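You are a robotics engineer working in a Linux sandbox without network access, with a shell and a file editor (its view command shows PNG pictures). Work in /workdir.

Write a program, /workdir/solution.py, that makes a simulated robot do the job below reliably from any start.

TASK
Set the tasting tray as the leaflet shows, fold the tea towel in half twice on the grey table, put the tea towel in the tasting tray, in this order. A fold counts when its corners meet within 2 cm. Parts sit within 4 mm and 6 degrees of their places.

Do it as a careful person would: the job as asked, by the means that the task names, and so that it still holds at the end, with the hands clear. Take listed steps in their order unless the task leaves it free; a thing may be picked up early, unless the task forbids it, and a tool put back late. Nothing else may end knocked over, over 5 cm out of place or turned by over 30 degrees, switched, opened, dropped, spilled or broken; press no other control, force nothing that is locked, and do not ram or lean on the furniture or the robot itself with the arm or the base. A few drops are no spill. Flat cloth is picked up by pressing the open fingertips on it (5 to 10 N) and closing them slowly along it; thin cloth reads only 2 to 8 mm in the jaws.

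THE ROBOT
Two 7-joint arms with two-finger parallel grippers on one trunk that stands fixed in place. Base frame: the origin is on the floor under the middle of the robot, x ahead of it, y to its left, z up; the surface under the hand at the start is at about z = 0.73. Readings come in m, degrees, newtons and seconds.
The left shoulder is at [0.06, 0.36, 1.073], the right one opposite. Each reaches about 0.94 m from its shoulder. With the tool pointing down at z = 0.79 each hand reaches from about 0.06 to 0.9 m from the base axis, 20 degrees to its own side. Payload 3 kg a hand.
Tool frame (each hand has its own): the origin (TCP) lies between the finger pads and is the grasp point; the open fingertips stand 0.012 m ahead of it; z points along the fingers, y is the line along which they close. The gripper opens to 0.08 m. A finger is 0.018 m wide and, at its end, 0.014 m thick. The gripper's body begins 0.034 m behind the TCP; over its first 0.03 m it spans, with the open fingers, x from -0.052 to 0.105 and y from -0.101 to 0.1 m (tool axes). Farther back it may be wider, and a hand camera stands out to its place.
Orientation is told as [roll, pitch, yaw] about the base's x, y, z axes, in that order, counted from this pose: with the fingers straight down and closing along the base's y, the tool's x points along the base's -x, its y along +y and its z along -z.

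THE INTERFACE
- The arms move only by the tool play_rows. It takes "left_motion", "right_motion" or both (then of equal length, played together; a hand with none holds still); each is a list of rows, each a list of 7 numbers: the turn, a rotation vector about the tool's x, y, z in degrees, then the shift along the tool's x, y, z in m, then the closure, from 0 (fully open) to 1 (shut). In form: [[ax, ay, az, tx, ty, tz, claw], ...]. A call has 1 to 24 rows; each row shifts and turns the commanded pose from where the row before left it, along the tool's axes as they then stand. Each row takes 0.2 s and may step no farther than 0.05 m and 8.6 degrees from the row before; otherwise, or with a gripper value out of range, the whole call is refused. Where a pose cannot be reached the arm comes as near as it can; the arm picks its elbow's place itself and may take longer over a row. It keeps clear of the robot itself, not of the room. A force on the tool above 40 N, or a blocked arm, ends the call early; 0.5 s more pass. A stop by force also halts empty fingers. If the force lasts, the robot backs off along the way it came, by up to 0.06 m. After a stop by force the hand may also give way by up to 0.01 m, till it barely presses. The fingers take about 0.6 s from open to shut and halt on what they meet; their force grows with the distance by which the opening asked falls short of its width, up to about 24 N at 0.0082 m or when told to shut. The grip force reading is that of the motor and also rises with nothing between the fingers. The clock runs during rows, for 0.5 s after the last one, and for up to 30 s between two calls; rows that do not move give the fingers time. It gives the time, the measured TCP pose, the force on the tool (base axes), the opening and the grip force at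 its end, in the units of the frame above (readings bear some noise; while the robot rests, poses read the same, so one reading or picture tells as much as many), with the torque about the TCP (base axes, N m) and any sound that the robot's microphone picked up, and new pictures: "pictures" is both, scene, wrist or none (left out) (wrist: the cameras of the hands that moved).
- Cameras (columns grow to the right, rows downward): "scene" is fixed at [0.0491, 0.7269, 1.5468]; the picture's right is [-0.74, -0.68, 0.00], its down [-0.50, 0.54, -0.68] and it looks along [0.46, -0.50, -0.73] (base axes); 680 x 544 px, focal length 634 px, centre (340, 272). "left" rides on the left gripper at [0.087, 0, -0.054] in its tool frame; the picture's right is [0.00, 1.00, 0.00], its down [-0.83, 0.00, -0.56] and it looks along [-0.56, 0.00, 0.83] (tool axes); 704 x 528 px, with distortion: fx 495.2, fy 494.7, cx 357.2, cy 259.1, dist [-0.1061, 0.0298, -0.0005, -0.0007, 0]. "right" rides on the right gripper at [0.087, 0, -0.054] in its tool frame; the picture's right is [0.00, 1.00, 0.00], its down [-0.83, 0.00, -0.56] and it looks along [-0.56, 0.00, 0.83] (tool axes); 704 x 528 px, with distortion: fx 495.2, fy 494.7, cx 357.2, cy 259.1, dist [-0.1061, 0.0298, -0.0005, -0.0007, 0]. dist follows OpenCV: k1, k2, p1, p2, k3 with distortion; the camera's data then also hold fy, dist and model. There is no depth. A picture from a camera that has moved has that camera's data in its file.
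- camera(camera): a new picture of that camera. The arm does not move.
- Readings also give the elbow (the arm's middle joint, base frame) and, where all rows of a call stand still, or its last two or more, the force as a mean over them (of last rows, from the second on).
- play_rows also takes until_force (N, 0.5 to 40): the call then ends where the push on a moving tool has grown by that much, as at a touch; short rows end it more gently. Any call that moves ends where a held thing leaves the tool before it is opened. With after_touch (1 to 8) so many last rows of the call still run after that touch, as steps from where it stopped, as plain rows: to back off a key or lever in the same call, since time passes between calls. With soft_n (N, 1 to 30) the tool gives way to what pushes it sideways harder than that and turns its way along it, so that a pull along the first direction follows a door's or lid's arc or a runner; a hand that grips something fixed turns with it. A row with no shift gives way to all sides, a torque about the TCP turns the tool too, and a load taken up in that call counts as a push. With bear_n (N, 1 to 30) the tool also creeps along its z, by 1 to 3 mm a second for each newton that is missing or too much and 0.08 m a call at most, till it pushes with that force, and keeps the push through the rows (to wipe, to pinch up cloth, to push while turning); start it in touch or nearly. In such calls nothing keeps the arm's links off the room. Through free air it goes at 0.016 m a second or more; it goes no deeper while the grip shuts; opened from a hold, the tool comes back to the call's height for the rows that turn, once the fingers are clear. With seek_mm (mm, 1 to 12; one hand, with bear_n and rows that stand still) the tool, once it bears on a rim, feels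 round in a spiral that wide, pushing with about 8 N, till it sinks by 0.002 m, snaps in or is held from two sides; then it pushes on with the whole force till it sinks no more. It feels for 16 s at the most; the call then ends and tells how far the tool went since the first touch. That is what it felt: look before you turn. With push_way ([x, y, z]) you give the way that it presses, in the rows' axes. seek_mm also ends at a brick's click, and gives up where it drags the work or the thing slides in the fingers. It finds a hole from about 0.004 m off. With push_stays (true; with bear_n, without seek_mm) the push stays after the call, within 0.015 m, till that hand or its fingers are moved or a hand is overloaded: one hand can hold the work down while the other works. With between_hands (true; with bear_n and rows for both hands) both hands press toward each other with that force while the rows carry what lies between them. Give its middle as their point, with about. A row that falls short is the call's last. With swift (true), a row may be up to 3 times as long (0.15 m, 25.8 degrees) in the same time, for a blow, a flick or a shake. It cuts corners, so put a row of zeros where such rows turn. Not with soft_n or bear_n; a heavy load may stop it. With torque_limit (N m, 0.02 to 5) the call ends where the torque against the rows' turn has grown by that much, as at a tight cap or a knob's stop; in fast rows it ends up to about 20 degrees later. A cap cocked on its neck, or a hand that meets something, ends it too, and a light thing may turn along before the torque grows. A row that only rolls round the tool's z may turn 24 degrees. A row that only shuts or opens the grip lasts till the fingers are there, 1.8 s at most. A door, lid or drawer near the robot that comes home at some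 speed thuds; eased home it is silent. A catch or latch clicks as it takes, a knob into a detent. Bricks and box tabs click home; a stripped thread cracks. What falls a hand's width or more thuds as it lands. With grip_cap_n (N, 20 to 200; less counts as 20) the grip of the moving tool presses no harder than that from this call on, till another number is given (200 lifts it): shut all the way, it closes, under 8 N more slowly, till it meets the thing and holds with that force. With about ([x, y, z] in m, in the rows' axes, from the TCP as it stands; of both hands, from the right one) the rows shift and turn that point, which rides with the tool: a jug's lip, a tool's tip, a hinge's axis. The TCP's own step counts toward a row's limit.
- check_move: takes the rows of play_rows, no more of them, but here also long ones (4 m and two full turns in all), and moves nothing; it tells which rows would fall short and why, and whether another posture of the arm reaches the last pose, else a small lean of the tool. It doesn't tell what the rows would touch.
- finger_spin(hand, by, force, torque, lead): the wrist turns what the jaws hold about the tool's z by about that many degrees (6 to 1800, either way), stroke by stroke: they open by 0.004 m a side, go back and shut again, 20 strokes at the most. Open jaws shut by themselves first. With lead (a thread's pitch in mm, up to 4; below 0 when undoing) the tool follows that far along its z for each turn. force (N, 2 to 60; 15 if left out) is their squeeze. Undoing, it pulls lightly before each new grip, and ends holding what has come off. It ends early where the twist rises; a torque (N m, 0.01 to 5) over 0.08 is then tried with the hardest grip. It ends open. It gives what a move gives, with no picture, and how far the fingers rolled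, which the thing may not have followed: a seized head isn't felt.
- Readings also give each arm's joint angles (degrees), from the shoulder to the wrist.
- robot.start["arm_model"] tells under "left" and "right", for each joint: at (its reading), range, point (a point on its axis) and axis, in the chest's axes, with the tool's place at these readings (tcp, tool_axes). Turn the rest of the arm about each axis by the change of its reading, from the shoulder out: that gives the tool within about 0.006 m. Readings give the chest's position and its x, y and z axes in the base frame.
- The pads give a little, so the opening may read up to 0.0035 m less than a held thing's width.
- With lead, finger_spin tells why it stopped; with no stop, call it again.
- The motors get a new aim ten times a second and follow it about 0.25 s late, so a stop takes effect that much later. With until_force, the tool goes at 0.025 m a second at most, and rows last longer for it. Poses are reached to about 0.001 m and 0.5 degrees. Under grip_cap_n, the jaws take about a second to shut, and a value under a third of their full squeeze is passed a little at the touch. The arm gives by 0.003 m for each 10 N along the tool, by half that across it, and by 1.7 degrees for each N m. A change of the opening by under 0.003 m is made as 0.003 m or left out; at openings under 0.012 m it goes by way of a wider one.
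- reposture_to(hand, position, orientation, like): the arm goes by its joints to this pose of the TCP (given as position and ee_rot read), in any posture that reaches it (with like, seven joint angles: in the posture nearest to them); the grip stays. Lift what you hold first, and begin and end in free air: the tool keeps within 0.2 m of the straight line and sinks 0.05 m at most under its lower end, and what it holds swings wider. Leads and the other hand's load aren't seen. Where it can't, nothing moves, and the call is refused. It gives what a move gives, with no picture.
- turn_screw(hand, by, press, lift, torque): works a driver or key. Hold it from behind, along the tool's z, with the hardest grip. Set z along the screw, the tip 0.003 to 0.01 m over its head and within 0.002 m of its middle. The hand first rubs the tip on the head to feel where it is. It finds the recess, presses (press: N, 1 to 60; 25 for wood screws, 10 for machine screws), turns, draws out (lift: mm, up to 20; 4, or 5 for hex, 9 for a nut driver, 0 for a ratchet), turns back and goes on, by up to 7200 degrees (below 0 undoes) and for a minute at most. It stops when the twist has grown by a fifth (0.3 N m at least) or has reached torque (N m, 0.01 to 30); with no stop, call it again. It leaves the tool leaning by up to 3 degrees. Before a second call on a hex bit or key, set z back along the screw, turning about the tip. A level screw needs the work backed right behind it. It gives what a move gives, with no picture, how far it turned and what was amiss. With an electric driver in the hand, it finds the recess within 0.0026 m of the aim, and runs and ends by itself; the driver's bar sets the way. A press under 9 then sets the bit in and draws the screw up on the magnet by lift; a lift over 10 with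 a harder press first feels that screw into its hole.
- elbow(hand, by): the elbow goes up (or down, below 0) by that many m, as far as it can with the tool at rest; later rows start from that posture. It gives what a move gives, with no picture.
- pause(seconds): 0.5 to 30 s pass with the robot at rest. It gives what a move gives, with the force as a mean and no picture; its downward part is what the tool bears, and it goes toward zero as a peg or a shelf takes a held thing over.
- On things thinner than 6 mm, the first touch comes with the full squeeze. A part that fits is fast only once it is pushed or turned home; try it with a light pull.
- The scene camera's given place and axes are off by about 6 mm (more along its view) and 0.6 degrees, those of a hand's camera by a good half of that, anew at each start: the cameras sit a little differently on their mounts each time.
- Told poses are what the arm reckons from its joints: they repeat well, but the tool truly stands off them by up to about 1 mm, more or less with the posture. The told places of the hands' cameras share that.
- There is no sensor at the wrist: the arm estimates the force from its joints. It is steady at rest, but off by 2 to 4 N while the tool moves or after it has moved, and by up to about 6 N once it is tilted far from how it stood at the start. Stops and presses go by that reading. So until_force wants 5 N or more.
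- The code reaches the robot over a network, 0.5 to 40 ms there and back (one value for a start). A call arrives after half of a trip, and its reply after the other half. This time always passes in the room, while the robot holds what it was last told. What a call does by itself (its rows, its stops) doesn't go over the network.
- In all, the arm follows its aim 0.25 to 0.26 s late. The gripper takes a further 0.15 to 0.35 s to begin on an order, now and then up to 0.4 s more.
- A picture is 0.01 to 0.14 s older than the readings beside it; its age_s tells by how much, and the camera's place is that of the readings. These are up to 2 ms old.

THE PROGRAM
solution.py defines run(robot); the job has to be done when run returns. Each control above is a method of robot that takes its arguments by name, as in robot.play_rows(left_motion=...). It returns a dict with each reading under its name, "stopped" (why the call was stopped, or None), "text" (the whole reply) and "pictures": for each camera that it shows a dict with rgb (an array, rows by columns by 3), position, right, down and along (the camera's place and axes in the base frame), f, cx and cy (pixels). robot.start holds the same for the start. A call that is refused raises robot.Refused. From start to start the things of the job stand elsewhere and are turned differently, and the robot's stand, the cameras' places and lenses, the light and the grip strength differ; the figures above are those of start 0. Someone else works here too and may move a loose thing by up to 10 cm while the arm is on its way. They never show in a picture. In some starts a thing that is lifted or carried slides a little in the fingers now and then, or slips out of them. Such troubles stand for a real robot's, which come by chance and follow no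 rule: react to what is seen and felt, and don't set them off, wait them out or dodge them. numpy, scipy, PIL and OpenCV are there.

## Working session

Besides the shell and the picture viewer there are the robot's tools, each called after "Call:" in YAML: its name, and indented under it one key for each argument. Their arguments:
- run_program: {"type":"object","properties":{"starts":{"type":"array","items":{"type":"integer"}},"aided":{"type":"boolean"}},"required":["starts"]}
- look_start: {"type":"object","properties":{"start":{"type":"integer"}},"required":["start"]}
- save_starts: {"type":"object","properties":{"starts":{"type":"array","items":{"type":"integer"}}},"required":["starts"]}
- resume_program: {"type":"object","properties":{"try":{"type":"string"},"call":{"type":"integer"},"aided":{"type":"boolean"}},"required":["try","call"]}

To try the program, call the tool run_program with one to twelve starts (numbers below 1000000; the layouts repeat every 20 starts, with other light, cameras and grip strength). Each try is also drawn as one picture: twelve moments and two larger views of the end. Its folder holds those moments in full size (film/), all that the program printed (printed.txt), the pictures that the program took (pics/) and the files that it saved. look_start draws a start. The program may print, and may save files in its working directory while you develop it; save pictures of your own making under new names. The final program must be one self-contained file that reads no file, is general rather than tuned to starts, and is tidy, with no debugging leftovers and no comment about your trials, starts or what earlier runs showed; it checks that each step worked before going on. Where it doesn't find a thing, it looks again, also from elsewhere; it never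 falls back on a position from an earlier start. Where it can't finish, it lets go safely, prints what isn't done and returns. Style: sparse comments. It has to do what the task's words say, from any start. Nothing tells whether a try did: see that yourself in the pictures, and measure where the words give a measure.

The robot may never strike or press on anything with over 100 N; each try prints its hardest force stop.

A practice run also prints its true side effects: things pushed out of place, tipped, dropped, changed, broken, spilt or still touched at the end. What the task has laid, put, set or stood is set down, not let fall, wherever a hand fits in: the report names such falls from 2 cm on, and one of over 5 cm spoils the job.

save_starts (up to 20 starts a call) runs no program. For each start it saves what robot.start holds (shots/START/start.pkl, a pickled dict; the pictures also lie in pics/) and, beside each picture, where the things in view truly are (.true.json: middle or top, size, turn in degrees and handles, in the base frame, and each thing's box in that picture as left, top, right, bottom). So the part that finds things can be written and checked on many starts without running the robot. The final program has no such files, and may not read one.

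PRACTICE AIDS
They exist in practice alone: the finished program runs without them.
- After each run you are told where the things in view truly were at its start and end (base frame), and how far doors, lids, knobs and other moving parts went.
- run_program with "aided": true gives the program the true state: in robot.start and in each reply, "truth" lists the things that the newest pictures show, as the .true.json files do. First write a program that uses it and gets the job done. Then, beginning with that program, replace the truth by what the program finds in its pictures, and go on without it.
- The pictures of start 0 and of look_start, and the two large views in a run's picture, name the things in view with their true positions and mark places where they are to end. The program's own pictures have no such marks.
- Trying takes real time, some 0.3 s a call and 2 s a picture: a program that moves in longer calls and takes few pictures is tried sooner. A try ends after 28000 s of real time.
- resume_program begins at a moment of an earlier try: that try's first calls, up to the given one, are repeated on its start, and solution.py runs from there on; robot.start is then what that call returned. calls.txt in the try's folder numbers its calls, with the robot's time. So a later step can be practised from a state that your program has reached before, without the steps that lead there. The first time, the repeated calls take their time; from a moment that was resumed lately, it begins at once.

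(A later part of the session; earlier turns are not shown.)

```bash
cd /workdir; cat src/00_head.py src/50_cloth.py
```

```text
"""Set the tasting tray, fold the tea towel in half twice and put it in the tray."""
from dataclasses import dataclass
from itertools import permutations

import cv2
import numpy as np
from scipy import ndimage
from scipy.optimize import least_squares
from scipy.spatial.transform import Rotation

TABLE = 0.73
HANDS = ("left", "right")
SHOULDER = {"left": np.array([0.06, 0.36, 1.073]), "right": np.array([0.06, -0.36, 1.073])}
PARK = {"left": np.array([0.42, 0.45, 1.1]), "right": np.array([0.42, -0.42, 1.1])}
LENS = np.array([0.087, 0.0, -0.054])
LENS_AXIS = np.array([-0.56, 0.0, 0.83])
UP = np.array([0.0, 0.0, 1.0])


class Trouble(Exception):
    """A step did not work; it may be tried again."""


def unit(v):
    v = np.asarray(v, float)
    return v / max(np.linalg.norm(v), 1e-9)


def dist(a, b):
    return float(np.linalg.norm(np.asarray(a)[:2] - np.asarray(b)[:2]))


def at(xy, height=0.0):
    """The point at this height over the table."""
    return np.array([xy[0], xy[1], TABLE + height])


def heading(v):
    return float(np.degrees(np.arctan2(v[1], v[0])))


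def way(degrees):
    return np.array([np.cos(np.radians(degrees)), np.sin(np.radians(degrees))])


def wrap(degrees):
    return (degrees + 180) % 360 - 180


def spin(degrees):
    return Rotation.from_euler("z", degrees, degrees=True).as_matrix()


def tool(yaw=0.0, pitch=0.0, roll=0.0):
    return Rotation.from_euler("xyz", [roll, pitch, yaw], degrees=True).as_matrix() @ np.diag([-1.0, 1.0, -1.0])


def frame(point, axes):
    return np.r_[np.c_[axes, point], [[0, 0, 0, 1]]]


def carried(matrix, points):
    return points @ matrix[:3, :3].T + matrix[:3, 3]


def ramp(value, low, high):
    return np.clip((value - low) / (high - low), 0, 1)


def block(x, y, z, step=0.008):
    """Points that fill a box."""
    axes = [np.linspace(a, b, int(np.ceil(abs(b - a) / step)) + 1) for a, b in (x, y, z)]
    return np.stack(np.meshgrid(*axes), -1).reshape(-1, 3)



# ---------------------------------------------------------------- seeing the towel

LONG, SHORT = 0.44, 0.29


def normal(v):
    return np.array([-v[1], v[0]])


def disc(radius):
    return cv2.getStructuringElement(cv2.MORPH_ELLIPSE, (2 * radius + 1,) * 2)


@dataclass
class Tip:
    point: np.ndarray
    inward: np.ndarray
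    angle: float


class Cloth:
    """The towel's outline on a level plane, as one picture shows it."""

    def __init__(self, view, grid, tray, height=0.003):
        self.grid = grid
        rgb, valid = view.chart(grid, height)
        r, b = hues(blur(rgb, 1.0))
        grey = valid & (is_grey(r, b) > 0.5) & (rgb.mean(2) > 35)
        r, b = (v - (np.median(v[grey]) if grey.sum() > 2000 else 0) for v in (r, b))
        green = (-(r + b) / 2).astype(np.float32)
        local = tray.local(grid.points())
        allowed = valid & ~((local[..., 0] < 0.045) & (local[..., 1] < 0.125)) & (rgb.max(2) > 14)
        deep = allowed & (green > 0.15) & (r < -0.12) & (b < -0.05)
        deep = cv2.morphologyEx(deep.astype(np.uint8), cv2.MORPH_OPEN, disc(2))
        beside = cv2.dilate(deep, disc(12))
        bare = grey & (beside == 0) & (np.abs(green) < 0.05)
        green -= cv2.blur(green * bare, (81, 81)) / (cv2.blur(bare.astype(np.float32), (81, 81)) + 0.01)
        # The pale stripes are only a little greener than the table.
        pale = allowed & (green > np.maximum(0.038, 0.45 * cv2.dilate(green * deep, disc(2)))) & (r < 0.05)
        mask = cv2.morphologyEx(pale.astype(np.uint8) & beside, cv2.MORPH_OPEN, disc(1))
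        mask = cv2.morphologyEx(mask, cv2.MORPH_CLOSE, disc(7))
        contours = cv2.findContours(mask, cv2.RETR_EXTERNAL, cv2.CHAIN_APPROX_NONE)[0]
        contour = max(contours, key=cv2.contourArea, default=np.zeros((1, 1, 2), np.int32))
        self.mask = cv2.drawContours(np.zeros_like(mask), [contour], 0, 1, -1)
        self.area = self.mask.sum() * grid.cell ** 2
        self.middle = grid.xy(ndimage.center_of_mass(self.mask))
        self.outline = ndimage.gaussian_filter1d(grid.xy(contour[:, 0, ::-1]), 1.5, axis=0, mode="wrap")
        self.seen = grid.read(cv2.erode(np.pad(valid[1:-1, 1:-1], 1).astype(np.uint8), disc(3)), self.outline) > 0.5
        self.whole = self.seen.mean() > 0.985
        a, c = slopes(blur(np.log(rgb[..., 0] + 8), 1.0))
        weave = (a + 1j * c) ** 4 / (a * a + c * c + 1e-6) ** 1.5 * cv2.erode(self.mask, disc(3))
        self.weave = [blur(v, 9) for v in (weave.real, weave.imag, np.abs(weave))]

    def covers(self, xy):
        return self.grid.read(self.mask, np.asarray(xy)) > 0.5

    def tips(self):
        """The outline's convex corners."""
        points = self.outline
        before, after = (np.roll(points, n, 0) - points for n in (28, -28))
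        before, after = (v / (np.linalg.norm(v, axis=1)[:, None] + 1e-9) for v in (before, after))
        angle = np.degrees(np.arccos(np.clip((before * after).sum(1), -1, 1)))
        angle[~self.covers(points + 0.006 * (before + after)) | ~self.seen] = 180
        sharp = (angle < 130) & (angle == ndimage.minimum_filter1d(angle, 61, mode="wrap"))
        return [Tip(points[k], unit(before[k] + after[k]), angle[k]) for k in np.nonzero(sharp)[0]]

    def farthest(self, origin):
        """The outline's tip that lies farthest from this point."""
        point = self.outline[np.linalg.norm(self.outline - origin[:2], axis=1).argmax()]
        ring = point + 0.055 * np.array([way(turn) for turn in range(0, 360, 3)])
        inside = self.covers(ring)
        return Tip(point, unit((ring[inside] - point).sum(0) + 0.01 * (self.middle - point)), 360 * inside.mean())

    def deepest(self):
        return self.grid.xy(np.unravel_index(cv2.distanceTransform(self.mask, cv2.DIST_L2, 3).argmax(), self.mask.shape))

    def checks(self, points):
        """The way that the checks run at these points, as a fourfold angle in complex form."""
        real, imag, total = (self.grid.read(v, points) for v in self.weave)
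        return (real + 1j * imag) / (total + 1e-3)

    def long_edge(self):
        """(ends, way into the towel) of the neatest long edge that lies on top, on the far side; the checks run with it."""
        best = (np.inf, None)
        for corner, end in permutations(self.tips(), 2):
            along, length = unit(end.point - corner.point), dist(corner.point, end.point)
            side = np.sign(corner.inward @ normal(along)) * normal(along)
            if (70 < corner.angle < 122 and 0.4 < corner.inward @ along < 0.9 and end.inward @ along < -0.3
                    and side[0] < -0.6 and 0.8 * LONG < length < 1.06 * LONG):
                ways = self.checks(corner.point + 0.028 * side + np.arange(0.04, 0.27, 0.01)[:, None] * along)
                first = ways[:5].mean()
                parallel = (first / complex(*along) ** 4).real / (abs(first) + 0.02)
                steady = (ways[11:].mean() * first.conjugate()).real / (abs(first) + 0.1)
                flaws = abs(length - LONG) / 0.02 + sum(max(0, tip.angle - 98) for tip in (corner, end)) / 15
                note("   edge", (corner.point * 1e3).round(), (end.point * 1e3).round(), round(steady, 2), round(parallel, 2), round(flaws, 2))
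                if parallel > 0.84 and steady > 0.38:
                    best = min(best, (flaws, ((corner.point, end.point), side)), key=lambda e: e[0])
        return best[1]

    def side(self, start, end):
        """The outline near the start of this side, as a line (point, direction)."""
        along = unit(end - start)
        run, off = (self.outline - start) @ along, (self.outline - start) @ normal(along)
        step = np.roll(self.outline, 5, 0) - np.roll(self.outline, -5, 0)
        near = (run > 0.012) & (run < 0.08) & (np.abs(off) < 0.03) & self.seen
        near &= np.abs(step @ along) > 2 * np.abs(step @ normal(along))
        if near.sum() < 15:
            return None
        middle = np.median(self.outline[near], axis=0)
        if np.ptp(run[near]) < 0.04:
            return middle, along
        line = cv2.fitLine((self.outline[near] * 1e3).astype(np.float32), cv2.DIST_L1, 0, 0.01, 0.01).ravel()
        return line[2:] / 1e3, line[:2].astype(float)

    def corner(self, guess, first, second):
        """Where the two sides meet that run from about here in these directions, or None."""
        for _ in range(2):
            lines = [self.side(guess, guess + direction) for direction in (first, second)]
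            if not all(lines) or abs(lines[0][1] @ normal(lines[1][1])) < 0.5:
                return None
            (p, u), (q, v) = lines
            guess = p + u * ((q - p) @ normal(v)) / (u @ normal(v))
        return guess

    def corners(self):
        """Near left, far left, far right and near right, taking the outline for a rectangle."""
        box = cv2.boxPoints(cv2.minAreaRect((self.outline * 1e3).astype(np.float32))).astype(float) / 1e3
        middle = box.mean(0)
        box = sorted(box, key=lambda p: -heading(p - middle))
        box = [self.outline[((self.outline - middle) @ (unit(box[k] - box[k - 1]) + unit(box[k] - box[k - 3]))).argmax()]
               for k in range(4)]
        fitted = [self.corner(box[k], box[k - 1] - box[k], box[k - 3] - box[k]) for k in range(4)]
        return np.array([rough if fine is None else fine for rough, fine in zip(box, fitted)])

    def raggedness(self, corners):
        """How far the outline and the figure of these corners part."""
        figure = np.concatenate([np.linspace(corners[k - 1], corners[k], 150) for k in range(4)])
        gaps = np.linalg.norm(figure[:, None] - self.outline[::2], axis=2)
        return float(max(gaps.min(0).max(), gaps.min(1).max()))
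```

```bash
cd /workdir; cat src/40_tray.py; cat runs/095_start13/log.txt; cat rx dev/states.py; tail -5 runs/095_start13/solution.py 2>/dev/null; ls runs/095_start13; tail -3 solution.py; cat /tmp/cfg.py
```

```text
# ---------------------------------------------------------------- setting the tray

SEARCH = [np.zeros(2)] + [r * way(a) for r, first in ((0.0016, 0), (0.003, 30)) for a in range(first, 360, 60)]


def part_points(part):
    return outline([(h, part.radius) for h in (0, part.height / 2, part.height)], count=12)[0]


def grasp_pose(part, foot, yaw, lean):
    """The tool's pose with its pads on the upper end of the part."""
    axes = tool(yaw, lean)
    height = part.tips + 0.012 * np.cos(np.radians(lean)) + 0.008 * abs(np.sin(np.radians(lean)))
    middle = min(height - 0.003, (part.tips + part.height) / 2)
    return foot + UP * middle + axes[:, 2] * (height - middle) / axes[2, 2], axes


class Hold:
    """Where a part sits in the fingers. Its edges, as seen right after gripping, tell if it slides or swings."""

    def __init__(self, part, hand, view, foot):
        self.part, self.hand = part, hand
        self.points, self.tangents = outline(part.face + part.sides, heading(view.place - foot), 55, 60)
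        self.down = -view.hand[2, :3]
        self.seat = np.linalg.inv(view.hand) @ frame(foot, np.eye(3))
        self.seat[1, 3] = 0
        nudges = [frame([x, y, 0], np.eye(3)) @ self.seat for x, y in block((-0.003, 0.003), (-0.003, 0.003), (0, 0), 0.0004)[:, :2]]
        sharpness = self.profiles(view, nudges)[..., 4:9].max(-1).mean(-1)
        self.seat[1, 3] = nudges[sharpness.argmax()][1, 3]
        self.first, self.slide = self.seat, 0.0
        self.edges = self.profiles(view, [self.seat])[0]
        self.edges -= self.edges.mean(-1, keepdims=True)

    def profiles(self, view, seats):
        """For each seat and each circle of the part, the mean edge strength across it."""
        poses = view.hand @ np.array(seats)
        uv, ahead = (view.project(p @ poses[:, :3, :3].transpose(0, 2, 1) + poses[:, None, :3, 3])
                     for p in (self.points, self.points + 0.0005 * self.tangents))
        normal = (ahead - uv)[..., ::-1] * [1, -1] / (np.linalg.norm(ahead - uv, axis=-1, keepdims=True) + 1e-9)
        across = sample(view.log, uv[:, :, None] + normal[:, :, None] * np.linspace(-8.5, 8.5, 14)[:, None])
        slope = np.linalg.norm(np.diff(across, axis=2), axis=-1)
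        return (slope / (slope + 0.06)).reshape(len(seats), len(self.part.face + self.part.sides), -1, 13).mean(2)

    def moved(self, slide, swing):
        return frame(slide * self.down, Rotation.from_euler("y", swing, degrees=True).as_matrix()) @ self.first

    def best(self, view, slides, swings, circles):
        trials = [(slide, swing) for slide in slides for swing in swings]
        now, then = self.profiles(view, [self.moved(*t) for t in trials])[:, :circles], self.edges[:circles]
        now -= now.mean(-1, keepdims=True)
        power = (then ** 2).sum()
        match = (now * then).sum((1, 2)) / np.sqrt(power * np.maximum((now ** 2).sum((1, 2)), 0.5 * power))
        return float(match.max()), trials[match.argmax()]

    def update(self, view):
        """Follow a slide by the upper circles, as the foot may be hidden; returns whether the part hangs straight."""
        upper = sum(height > 0.005 for height, _ in self.part.face + self.part.sides)
        still = self.best(view, self.slide + np.array([-0.0003, 0, 0.0003]), [0], upper)[0]
        slid, (slide, _) = self.best(view, np.arange(-0.01, 0.02, 0.0003), [0], upper)
        note("   hold", round(still, 2), round(slid, 2), round(slide * 1e3, 1))
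        if max(still, slid) < 0.6:
            swung, motion = self.best(view, np.arange(-0.003, 0.012, 0.0006), np.arange(-30, 30.1, 1.2), None)
            note("   swung", round(swung, 2), round(motion[0] * 1e3, 1), round(motion[1], 1))
            if swung > 0.8:
                self.seat = self.moved(*motion)
                return abs(motion[1]) < 3
        if slid > still + 0.15:
            self.slide = slide
        self.seat = self.moved(self.slide, 0)
        return max(still, slid) > 0.4

    def load(self, slack=0.0):
        points = carried(self.seat, part_points(self.part))
        return np.r_[points, points + slack * self.down]

    def pose_for(self, foot, yaw):
        """The tool's pose that stands the part upright on this point."""
        upright = self.seat[:3, :3].T
        axes = spin(yaw - heading(upright[:, 1]) + 90) @ upright
        return foot - axes @ self.seat[:3, 3], axes

    def mask(self, view):
        corners = view.project(carried(view.hand, self.load() * 1.05), True)
        cv2.fillConvexPoly(view.free, cv2.convexHull(corners.astype(np.int32)), 0)


class TraySetter:
    def __init__(self, bench):
        self.bench, self.arms = bench, bench.arms
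        self.hold = None

    def goal(self, part):
        return at(self.bench.tray.pocket(part.pocket), part.seat)

    def survey(self, wanted):
        """Look over the table until the wanted part is found."""
        bench = self.bench
        spots = [(0.12, 0.27), (0.08, 0.33), (0.14, 0.05), (0.1, 0.48), (0.0, 0.2), (0.22, 0.25), (0.1, -0.15)]
        views = []
        bench.loose.pop(wanted, None)
        for k, spot in enumerate(spots):
            views.append(bench.look_at("right", at(bench.tray.spot(*spot)), 0.5, 12 * (k % 2), 30 - 18 * (k % 2)))
            bench.note_borders(views[-1])
            self.note_parts(views)
            missing = [p for p in LEAFLET_ORDER if bench.foot_of(p) is None]
            if bench.leaflet and wanted not in missing and (not missing or k >= 3):
                return
        if wanted not in bench.loose:
            raise Trouble(f"the {wanted.name} was not found")

    def note_parts(self, views):
        bench = self.bench
        grid = Grid(bench.tray.row - [0.2, 0.3], bench.tray.row + [0.42, 0.7], 0.001)
        taken = [bench.foot_of(p) for p in bench.seated]
        found = {}
        for part in LEAFLET_ORDER:
            if part in bench.seated:
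                continue
            for score, xy in spot_part(views[-1], part, grid, count=4):
                if score > (0.55 if part.colour in (is_grey, is_green) else 0.3) and all(dist(xy, t) > 0.028 for t in taken):
                    if part.colour is is_grey and CUP not in bench.seated:
                        score = self.agreement(views, part, xy)
                    found[part] = max(found.get(part, (0.35, None)), (score, xy), key=lambda f: f[0])
        bench.loose.update({part: at(xy) for part, (_, xy) in found.items() if xy is not None})
        note("  parts", {p.name: (round(s, 2), None if xy is None else xy.round(3).tolist()) for p, (s, xy) in found.items()})

    @staticmethod
    def agreement(views, part, xy):
        """Cup and basket have the same rim. It coincides between views only at its true height, and the cup's is white."""
        feet = [(view, fit_part(view, part, at(xy))) for view in views if view.sees(at(xy, part.height))]
        feet = [(view, foot) for view, foot in feet if foot is not None and dist(foot, xy) < 0.02]
        if len(feet) < 2 or (min(whiteness(view, part, foot) for view, foot in feet) > 0.27) != (part is CUP):
            return 0.0
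        return float(ramp(np.median([dist(foot, xy) for _, foot in feet[:-1]]), 0.006, 0.001))

    def inspect(self, part, foot):
        """Where the part stands near this place, seen aslant and from above, and whether it stands level."""
        views = [self.bench.look_at("right", foot + UP * part.height, 0.19, 0, pitch) for pitch in (0, 34)]
        foot = locate(views, part, foot)
        note("  inspect", part.name, None if foot is None else (((foot - self.goal(part)) * 1e3).round(1), [round(fit_level(v, part.face, foot)[1], 2) for v in views]), self.arms.robot.truth[TRUE[part.name]]["tilt"])
        return foot, foot is not None and fit_level(views[0], part.face, foot, give=0.003)[1] > 0.72

    def stance(self, hand, part, foot, lean, width, without):
        """The best turn of the hand at this place: (cost, yaw)."""
        body, options = hand_points(width), []
        for yaw in range(-100, 101, 10):
            point, axes = grasp_pose(part, foot, yaw, lean)
            gap = self.bench.room(body @ axes.T + point, without)
            effort = max(strain(hand, point, axes), strain(hand, point + 0.07 * UP, axes))
            options.append((ramp(gap, 0.016, 0.004) + 10 * ramp(gap, 0.004, -0.02) + effort ** 2
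                            + 10 * ramp(effort, 0.85, 1.2) + abs(yaw) / 300, yaw))
        return min(options)

    def plan(self, hand, part, goal):
        """(cost, lean, yaw to take it, yaw to put it down); the lean stays, so the part stays upright."""
        foot, options = self.bench.loose[part], []
        stack = [part, part.under, part.under and part.under.under]
        for lean in (0, 10, -10, 18, -18, 26):
            take = self.stance(hand, part, foot, lean, min(part.grip + 0.022, 0.08), stack if foot[2] > TABLE + 0.02 else [part])
            put = self.stance(hand, part, goal, lean, part.grip + 0.012, stack)
            options.append((take[0] + put[0] + abs(lean) / 40, lean, take[1], put[1]))
        return min(options)

    def take(self, hand, part, lean, yaw):
        bench, arms = self.bench, self.arms
        arms.opening[hand] = min(part.grip + 0.022, 0.08)
        place = bench.loose[part]
        point, axes = grasp_pose(part, place, yaw, lean)
        bench.travel(hand, point + 0.075 * UP, axes, margin=0.02)
        view = arms.look(hand)
        foot = fit_part(view, part, place)
        if foot is None or dist(foot, place) > 0.012:
            raise Trouble(f"the {part.name} is not where it was")
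        if part is CUP and whiteness(view, part, foot) < 0.2:
            raise Trouble("this is not the cup")
        point = grasp_pose(part, foot, yaw, lean)[0]
        stopped = arms.move(hand, np.r_[point[:2], foot[2] + part.height + 0.022], axes, 0.025)
        score, xy = spot_part(arms.look(hand), part, Grid.around(foot, 0.04, 0.0007), foot[2] - TABLE, 1)[0]
        if stopped or score < 0.15 or dist(xy, foot) > 0.005:
            raise Trouble(f"the {part.name} has moved")
        if arms.move(hand, point, axes, 0.005, until_force=12) or arms.settle(hand, point, axes):
            raise Trouble(f"the fingers met something at the {part.name}")
        arms.grip([hand], 0.0)
        hold = Hold(part, hand, arms.look(hand), foot)
        note("  grip", arms.width(hand), (hold.seat[:3, 3] * 1e3).round(1))
        if abs(arms.width(hand) - part.grip) > 0.004:
            raise Trouble(f"the {part.name} is not well in the fingers")
        del bench.loose[part]
        self.hold = hold

    def holding(self):
        return self.hold and abs(self.arms.width(self.hold.hand) - self.hold.part.grip) < 0.005

    def check(self, straight=True):
        if not self.holding():
            raise Trouble(f"the {self.hold.part.name} slipped out")
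        view = self.arms.look(self.hold.hand)
        if not self.hold.update(view) and straight:
            raise Trouble(f"the {self.hold.part.name} has turned in the fingers")
        self.hold.mask(view)
        return view

    def carry(self, foot, yaw):
        hold = self.hold
        self.bench.travel(hold.hand, *hold.pose_for(foot, yaw), hold.load(0.008), margin=0.006, step=0.03)

    def sight(self, view, part):
        """The middle of the opening that the part goes into."""
        tray = self.bench.tray
        if part.under:
            foot = fit_part(view, part.under, self.goal(part.under))
        else:
            radius = POCKETS[part.pocket][1]
            grid = Grid.around(tray.pocket(part.pocket), radius + 0.016, 0.0007)
            rgb, valid = view.chart(grid, DECK)
            (score, index), = peaks(ring_score(edge_field(np.log(rgb + 8), valid, 0.8), [radius], grid.cell), 1, 1)
            foot, share = fit_level(view, [(DECK, radius)], at(grid.xy(index)))
            foot = foot if score > 0.25 and share > 0.5 else None
        if foot is None:
            raise Trouble(f"the place for the {part.name} was not seen")
        note("  sight", ((foot[:2] - tray.pocket(part.pocket)) * 1e3).round(1))
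        tray.row = tray.row + foot[:2] - tray.pocket(part.pocket)
        return foot[:2]

    def insert(self, xy, yaw):
        """Try the aim, then a ring round it, until the part sinks in."""
        arms, hold = self.arms, self.hold
        part, hand = hold.part, hold.hand
        self.bench.travel(hand, *hold.pose_for(at(xy, part.entry + 0.014), yaw), hold.load(), margin=0.002, step=0.025)
        for offset in SEARCH:
            self.check()
            above, axes = hold.pose_for(at(xy + offset, part.entry + 0.003), yaw)
            if arms.settle(hand, above, axes, 0.01):
                break
            free = arms.force(hand)[2]
            arms.move(hand, above - 0.007 * UP, axes, 0.0025)
            note("  probe", (offset * 1e3).round(1), round((above[2] - arms.point(hand)[2] - 0.003) * 1e3, 1), arms.force(hand))
            if above[2] - arms.point(hand)[2] > 0.0053 and arms.force(hand)[2] - free < 7:
                home = np.r_[arms.point(hand)[:2], above[2] - 0.003 - part.entry + part.seat]
                if arms.point(hand)[2] > home[2] + 0.008:
                    arms.move(hand, home + 0.004 * UP, axes, 0.005, until_force=12)
                arms.move(hand, home, axes, 0.002, until_force=9)
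                note("  home", round((arms.point(hand)[2] - home[2]) * 1e3, 1), arms.force(hand))
                slide = hold.slide
                self.check(straight=False)
                if arms.point(hand)[2] - (hold.slide - slide) < home[2] + min(0.009, part.entry - part.seat - 0.002):
                    return
            arms.move(hand, np.r_[arms.point(hand)[:2], above[2] + 0.002], axes, 0.008)
        raise Trouble(f"the {part.name} does not go in")

    def release(self):
        hand, self.hold = self.hold.hand, None
        self.arms.grip([hand], min(self.arms.width(hand) + 0.012, 0.08))
        self.arms.shift([hand], 0.05 * UP, 0.02)

    def free_spot(self, hand):
        """Bare table beside the tray, in easy reach."""
        bench = self.bench
        spots = [at(bench.tray.spot(ahead, left)) for ahead in np.arange(0, 0.25, 0.03) for left in np.arange(0.17, 0.34, 0.03)]
        return max(spots, key=lambda p: min(bench.room(p[None]), 0.07)
                   - 0.05 * max(strain(h, p + 0.06 * UP, tool()) for h in {hand, "right"}))

    def put_down(self, spot, yaw):
        hold = self.hold
        self.arms.shift([hold.hand], 0.015 * UP, 0.015)
        self.carry(spot + 0.016 * UP, yaw)
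        self.check(straight=False)
        self.arms.move(hold.hand, *hold.pose_for(spot + 0.006 * UP, yaw), step=0.003, until_force=9)
        self.arms.move(hold.hand, *hold.pose_for(spot - 0.002 * UP, yaw), step=0.003, until_force=9)
        self.bench.loose[hold.part] = spot
        self.release()

    def set_part(self, part):
        bench = self.bench
        cost, lean, take_yaw, put_yaw = self.plan("right", part, self.goal(part))
        note(" plan", part.name, round(cost, 2), lean, take_yaw, put_yaw)
        if cost > 3:
            spot = self.free_spot("left")
            other = self.plan("left", part, spot)
            if other[0] < cost - 1:
                bench.park("right")
                self.take("left", part, *other[1:3])
                self.put_down(spot, other[3])
                bench.park("left")
                return
        self.take("right", part, lean, take_yaw)
        aside = way(put_yaw) * (2 * part.radius - 0.005)
        self.arms.shift(["right"], 0.016 * UP, 0.008)
        self.carry(at(self.goal(part)[:2] + aside, max(part.entry + 0.018, WALL + 0.016)), put_yaw)
        self.insert(self.sight(self.check(), part), put_yaw)
        self.release()
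        bench.loose[part] = self.goal(part)

    def recover(self):
        """Set down what is held, get the hands clear and find the tray again."""
        bench, arms = self.bench, self.arms
        if self.holding():
            hand = self.hold.hand
            try:
                self.put_down(self.free_spot(hand), heading(arms.axes(hand)[:, 1]) - 90)
            except Trouble:
                if self.holding():
                    raise
        if self.hold:
            point, goal = arms.point(self.hold.hand), self.goal(self.hold.part)
            bench.loose[self.hold.part], self.hold = goal if dist(point, goal) < 0.03 else at(point), None
        for hand in HANDS:
            if arms.point(hand)[2] < TABLE + 0.16:
                arms.grip([hand], min(arms.width(hand) + 0.012, 0.08))
                arms.shift([hand], 0.08 * UP, 0.02)
        bench.park("left")
        bench.find_tray()

    def find(self, part):
        """Bring the part's place up to date; returns whether it sits where it belongs."""
        bench = self.bench
        for surveyed in (False, True):
            if part in bench.loose and bench.tray.gap(bench.loose[part]) < 0:
                foot, level = self.inspect(part, bench.loose[part])
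                if foot is not None:
                    bench.loose[part] = foot
                    return level and dist(foot, self.goal(part)) < 0.006 and abs(foot[2] - self.goal(part)[2]) < 0.004
            if not surveyed:
                self.survey(part)
        return False

    def recheck(self):
        """Whatever no longer shows in its place counts as loose again."""
        bench = self.bench
        view = bench.find_tray()
        for part in (CUP_LID, TIMER, CADDY_LID):
            foot = fit_part(view, part, self.goal(part))
            if foot is None or dist(foot, self.goal(part)) > 0.005:
                bench.seated.remove(part)
                bench.loose[part] = self.goal(part)

    def run(self):
        bench = self.bench
        for rechecks in range(3):
            for part in LEAFLET_ORDER:
                for _ in range(8):
                    try:
                        if part in bench.seated:
                            break
                        if self.find(part):
                            del bench.loose[part]
                            bench.seated.append(part)
                        else:
                            self.set_part(part)
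                    except Trouble as trouble:
                        note("TROUBLE", trouble, self.arms.robot.truth.get(TRUE[part.name]))
                        self.recover()
                if part not in bench.seated:
                    raise Trouble(f"the {part.name} could not be set")
            if rechecks < 2:
                self.recheck()
            if not bench.loose:
                return


   2    0 #2 mount left [-3.6 -4.  -3.5  0.8  0.5  5.1]
   2    0 #2 mount right [ 1.4 -1.4  1.8 -1.8  3.5 -1.7]
  16  488 #5 ((-0.04, 0.11, 55), None, array([0.3257, 0.1318, 0.8409]), array([ 0.3258, -0.0688,  0.8405])) [301. -74. 719.] [[-19, -6, 8], [20, -1, -1], [17, -3, -5], [-18, 8, -2]] max 40 0.85 [2, 2]
  24  490 #8 ((0.09, 0.08, 55), None, array([0.4546, 0.1338, 0.81  ]), array([ 0.4542, -0.0697,  0.8093])) [366. -76. 734.] [[1, -5, 1], [4, -3, -3], [-1, -2, -2], [-5, 8, 2]] max 15 0.818 [2, 1]
  29  491 #11 ((0.13, 0.08, 55), None, array([0.4949, 0.1338, 0.8096]), array([ 0.4954, -0.0689,  0.8099])) [405. -76. 733.] [[2, -5, 2], [4, -3, -2], [0, -2, -1], [-5, 8, 2]] max 15 0.818 [2, 3]
  36  493 #14 ((0.175, 0.04, 32), None, array([0.5396, 0.1335, 0.7707]), array([ 0.5402, -0.0693,  0.7704])) [428. -76. 735.] [[3, -5, 3], [4, -3, -3], [-1, -2, -2], [-6, 8, 2]] max 15 0.782 [1, 3]
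  39  494 #17 0.03 [428. -75. 735.] [[3, -5, 3], [4, -3, -3], [-1, -1, -2], [-6, 8, 2]] max 15 0.776 [1, 3]
  44  496 #20 (0.025, 0) [428. -75. 735.] [[3, -5, 3], [4, -3, -3], [-1, -1, -3], [-6, 8, 2]] max 15 0.764 [1, -1]
  47  497 #23 (0, 0.05) [428. -75. 735.] [[3, -5, 3], [4, -3, -3], [-1, -1, -3], [-6, 8, 2]] max 15 0.764 [0, 1]
#!/bin/bash
# rx FILE [python]: build a resume experiment
cd /workdir; echo "RUN='012_start3'; $2" > /tmp/cfg.py; ./mk dev/dbg.py dev/states.py $1 /tmp/cfg.py
STATES = {'011_start0': ([0.5100313563477294, -0.26285266461778567], -0.5, (0.4159999999999999, -1.86019653227127e-15), (0.8220000000000001, -1.86019653227127e-15), {'left': [-0.003261188939259531, 0.00285963612042636, -0.002844721929785366, -0.0023162159363691783, 0.009591174156343576, -0.004599524731855078], 'right': [-0.00191248591566773, -0.002165307504243239, -0.0012184008409108753, -0.005666539872513668, -0.0007243819038590323, 0.007738717166474275]}), '011_start15': ([0.5078149221031981, -0.4150703826550076], -0.5, (0.4139999999999999, -1.86019653227127e-15), (0.817, -1.86019653227127e-15), {'left': [0.0005778820592767123, -0.00016056140067688952, -0.0045821259759739235, -0.002095701463906083, 0.0013790859028580097, -0.0018262511498027974], 'right': [0.005161601620345782, -0.0026784039517816897, -0.004043537058285124, -0.003542714606557061, -0.0002909184774156341, -0.006279298234261668]}), '011_start17': ([0.5095116890740923, -0.4650715683238421], 0.5, (0.4159999999999999, -1.86019653227127e-15), (0.806, 0.006981430430494594), {'left': [0.004861236759324052, 0.002945755005576188, -0.00393277550171315, -0.0015915843093395944, 0.0025089537056301203, -0.0010524960985551983], 'right': [-0.001322823685977044, 0.0007937021635506661, 0.004203221753621981, 0.00151711560035713, -0.00105808018019147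, 0.004715392037040286]}), '011_start2': ([0.45790198855680314, -0.41302284759110497], 0.0, (0.365, -1.86019653227127e-15), (0.7690000000000001, -0.07694580648362694), {'left': [0.0013067532654781149, -0.0004282681669970922, -0.0033552897172975725, -0.0032884390083952595, 0.0025655580767656493, 0.001136476690584828], 'right': [0.0013735085176667533, -0.0015922211004668662, 0.002196322844348807, 0.001032370162726879, 0.002976011050828204, -0.0006762419950466984]}), '011_start7': ([0.40812995375050387, -0.3123908849070699], -1.0, (0.31600000000000006, -1.86019653227127e-15), (0.73, -0.006981430430498314), {'left': [-0.00236540292906711, 0.00037032048443946575, 0.005061952336485924, -0.0005015454128360741, 0.0013895467376211829, 0.0009705068237615523], 'right': [0.002006251977939779, -0.0003845784735086683, -0.009084001872425135, 8.611012260979973e-05, -0.004937052936518721, -0.0021411741716274415]}), '012_start1': ([0.4076860285616422, -0.41589476905954337], 0.5, (0.31200000000000006, -0.006981430430498314), (0.726, -0.006981430430498314), {'left': [-0.0009981178180199475, 0.0010400956301734388, 0.003329311339664835, -0.0007417098684526172, -4.164703689846035e-05, -0.002267382790588243], 'right': [0.0019226741772518335, -0.005228195822086315, -0.005182958237694496, -0.006199923403458676, 0.003643482764281712, -0.003602970386335824]}), '012_start10': ([0.45764153503919797, -0.3656662998264274], -0.5, (0.3640000000000001, -0.006981430430498314), (0.778, -0.006981430430498314), {'left': [-0.00011716034483545682, -0.0019491123905150656, -0.006210191985007256, -0.0001408242924373147, 0.0035404670891680404, 0.0031721929516888574], 'right': [0.0015418165495478956, -0.0022699873212126192, 0.0010890605817161587, 0.00012170950466683328, -0.0018250327737367041, -0.001075676046834762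]}), '012_start13': ([0.45844922982968933, -0.4635397415010316], -0.5, (0.365, -1.86019653227127e-15), (0.7790000000000001, -1.86019653227127e-15), {'left': [-0.003641669106469384, -0.0039739531665514485, -0.0034731213403725934, 0.0008377963425558764, 0.0004637421618609675, 0.0050749909291749554], 'right': [0.0014149843106633175, -0.0013513248484698498, 0.0018376828791721292, -0.0017641914582199824, 0.0035267841556898176, -0.0017264485272472973]}), '012_start14': ([0.4574215966315253, -0.4671943027846672], 0.0, (0.365, -1.86019653227127e-15), (0.7870000000000001, -0.006981430430498314), {'left': [0.003441229899639032, 0.0027748498306269646, -0.005254334091180634, 0.0003178083384076866, 0.0030764217288696974, -0.0022598948208838207], 'right': [-0.003835438944700247, 0.0008616551578846178, 0.007319744523023914, -0.0031028237820111596, -0.007400301477437395, -0.002404486858084995]}), '012_start3': ([0.45766638264818166, -0.31276354973818865], 0.0, (0.3660000000000001, 0.006981430430494594), (0.776, 0.006981430430494594), {'left': [0.0009879704033106786, -0.0009419092461025366, -0.004342762214903582, -0.0064221991661662535, 0.0014265377244946568, 0.0034922022730526727], 'right': [0.0005004783016755917, 0.0004937537691007404, -0.0037599790464678123, -0.0005063769941804122, -0.0004111200616488638, 0.0005131280605868736]}), '012_start8': ([0.46005059036570706, -0.31403566781817294], 0.0, (0.3660000000000001, -0.006981430430498314), (0.7810000000000001, -0.006981430430498314), {'left': [-0.003790243621945214, 0.0017078464871004078, -0.0017954051534035543, 0.0005751244079088236, 0.004663811691181615, 0.008068647009785412], 'right': [0.0043576088510827475, -0.0017050628805154473, 0.0002534031353578035, 0.0003039781523403705, -1.1112042232974021e-05, 0.0009815741645104353]})}
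def restore(robot, run):
    robot = Traced(robot)
    if not all(h in (robot.start.get("pictures") or {}) for h in HANDS):
        robot.start = dict(robot.start, pictures={h: robot.camera(camera=h)["pictures"][h] for h in HANDS})
    bench = Bench(robot)
    _pickle.dump(bench.arms.lens, open("lens.pkl", "wb"))
    row, yaw, bench.near_edge, bench.leaflet, mount = STATES[run]
    bench.tray, bench.seated = Tray(np.array(row), yaw), list(LEAFLET_ORDER)
    for h in HANDS:
        bench.arms.mount[h][:] = mount[h]
        note("mount", h, np.round(bench.arms.mount[h] * 1e3, 1))
    return bench
def towel(bench, shot=True):
    if shot: bench.arms.robot.camera(camera="scene")
    t = bench.arms.robot.truth["tea towel"]
    c = np.array(t["own_corners"])
    note("  TOWEL", c.round(3).tolist(), t["lies_open"], {k: v for k, v in t.items() if k not in ("name", "own_corners", "lies_open", "corners", "box", "centre")})
    return c
    def lead(*pl, step=.02): f.lead(abreast(y, gap, [(f.near + x, z) for x, z in pl]), FACING, step, RIDGE, splay(gap)); tell(pl[-1])
    def lean(*pl, step=.02):
        st = A.follow({h: [(at(np.array([f.near + x, y]) + gap / 2 * OUTWARD[h], z), Rotation.from_euler("y", d, degrees=True).as_matrix() @ tool(FACING[h], splay(gap))) for x, z, d in pl] for h in HANDS}, step); tell((pl[-1], st, A.point("left"), A.point("right")))
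    exec(DO)
RUN='012_start3'; RUN='012_start13'; DO='lean((-.04,.19,0),(-.04,.11,55)); lean((.03,.085,55),(.09,.08,55)); lean((.13,.08,55)); lean((.16,.06,44),(.175,.04,32),step=.01); grip(.03); go(.025,0); go(0,.05,.02)'
calls.txt
data.txt
film
film.png
lens.pkl
log.txt
pics
printed.txt
solution.py
trace.txt
        st = A.follow({h: [(at(np.array([f.near + x, y]) + gap / 2 * OUTWARD[h], z), Rotation.from_euler("y", d, degrees=True).as_matrix() @ tool(FACING[h], splay(gap))) for x, z, d in pl] for h in HANDS}, step); tell((pl[-1], st, A.point("left"), A.point("right")))
    exec(DO)
RUN='012_start3'; RUN='012_start13'; DO='lean((-.04,.19,0),(-.04,.11,55)); lean((.03,.085,55),(.09,.08,55)); lean((.13,.08,55)); lean((.16,.06,44),(.175,.04,32),step=.01); grip(.03); go(.025,0); go(0,.05,.02)'
RUN='012_start3'; RUN='012_start13'; DO='lean((-.04,.19,0),(-.04,.11,55)); lean((.03,.085,55),(.09,.08,55)); lean((.13,.08,55)); lean((.16,.06,44),(.175,.04,32),step=.01); grip(.03); go(.025,0); go(0,.05,.02)'
```

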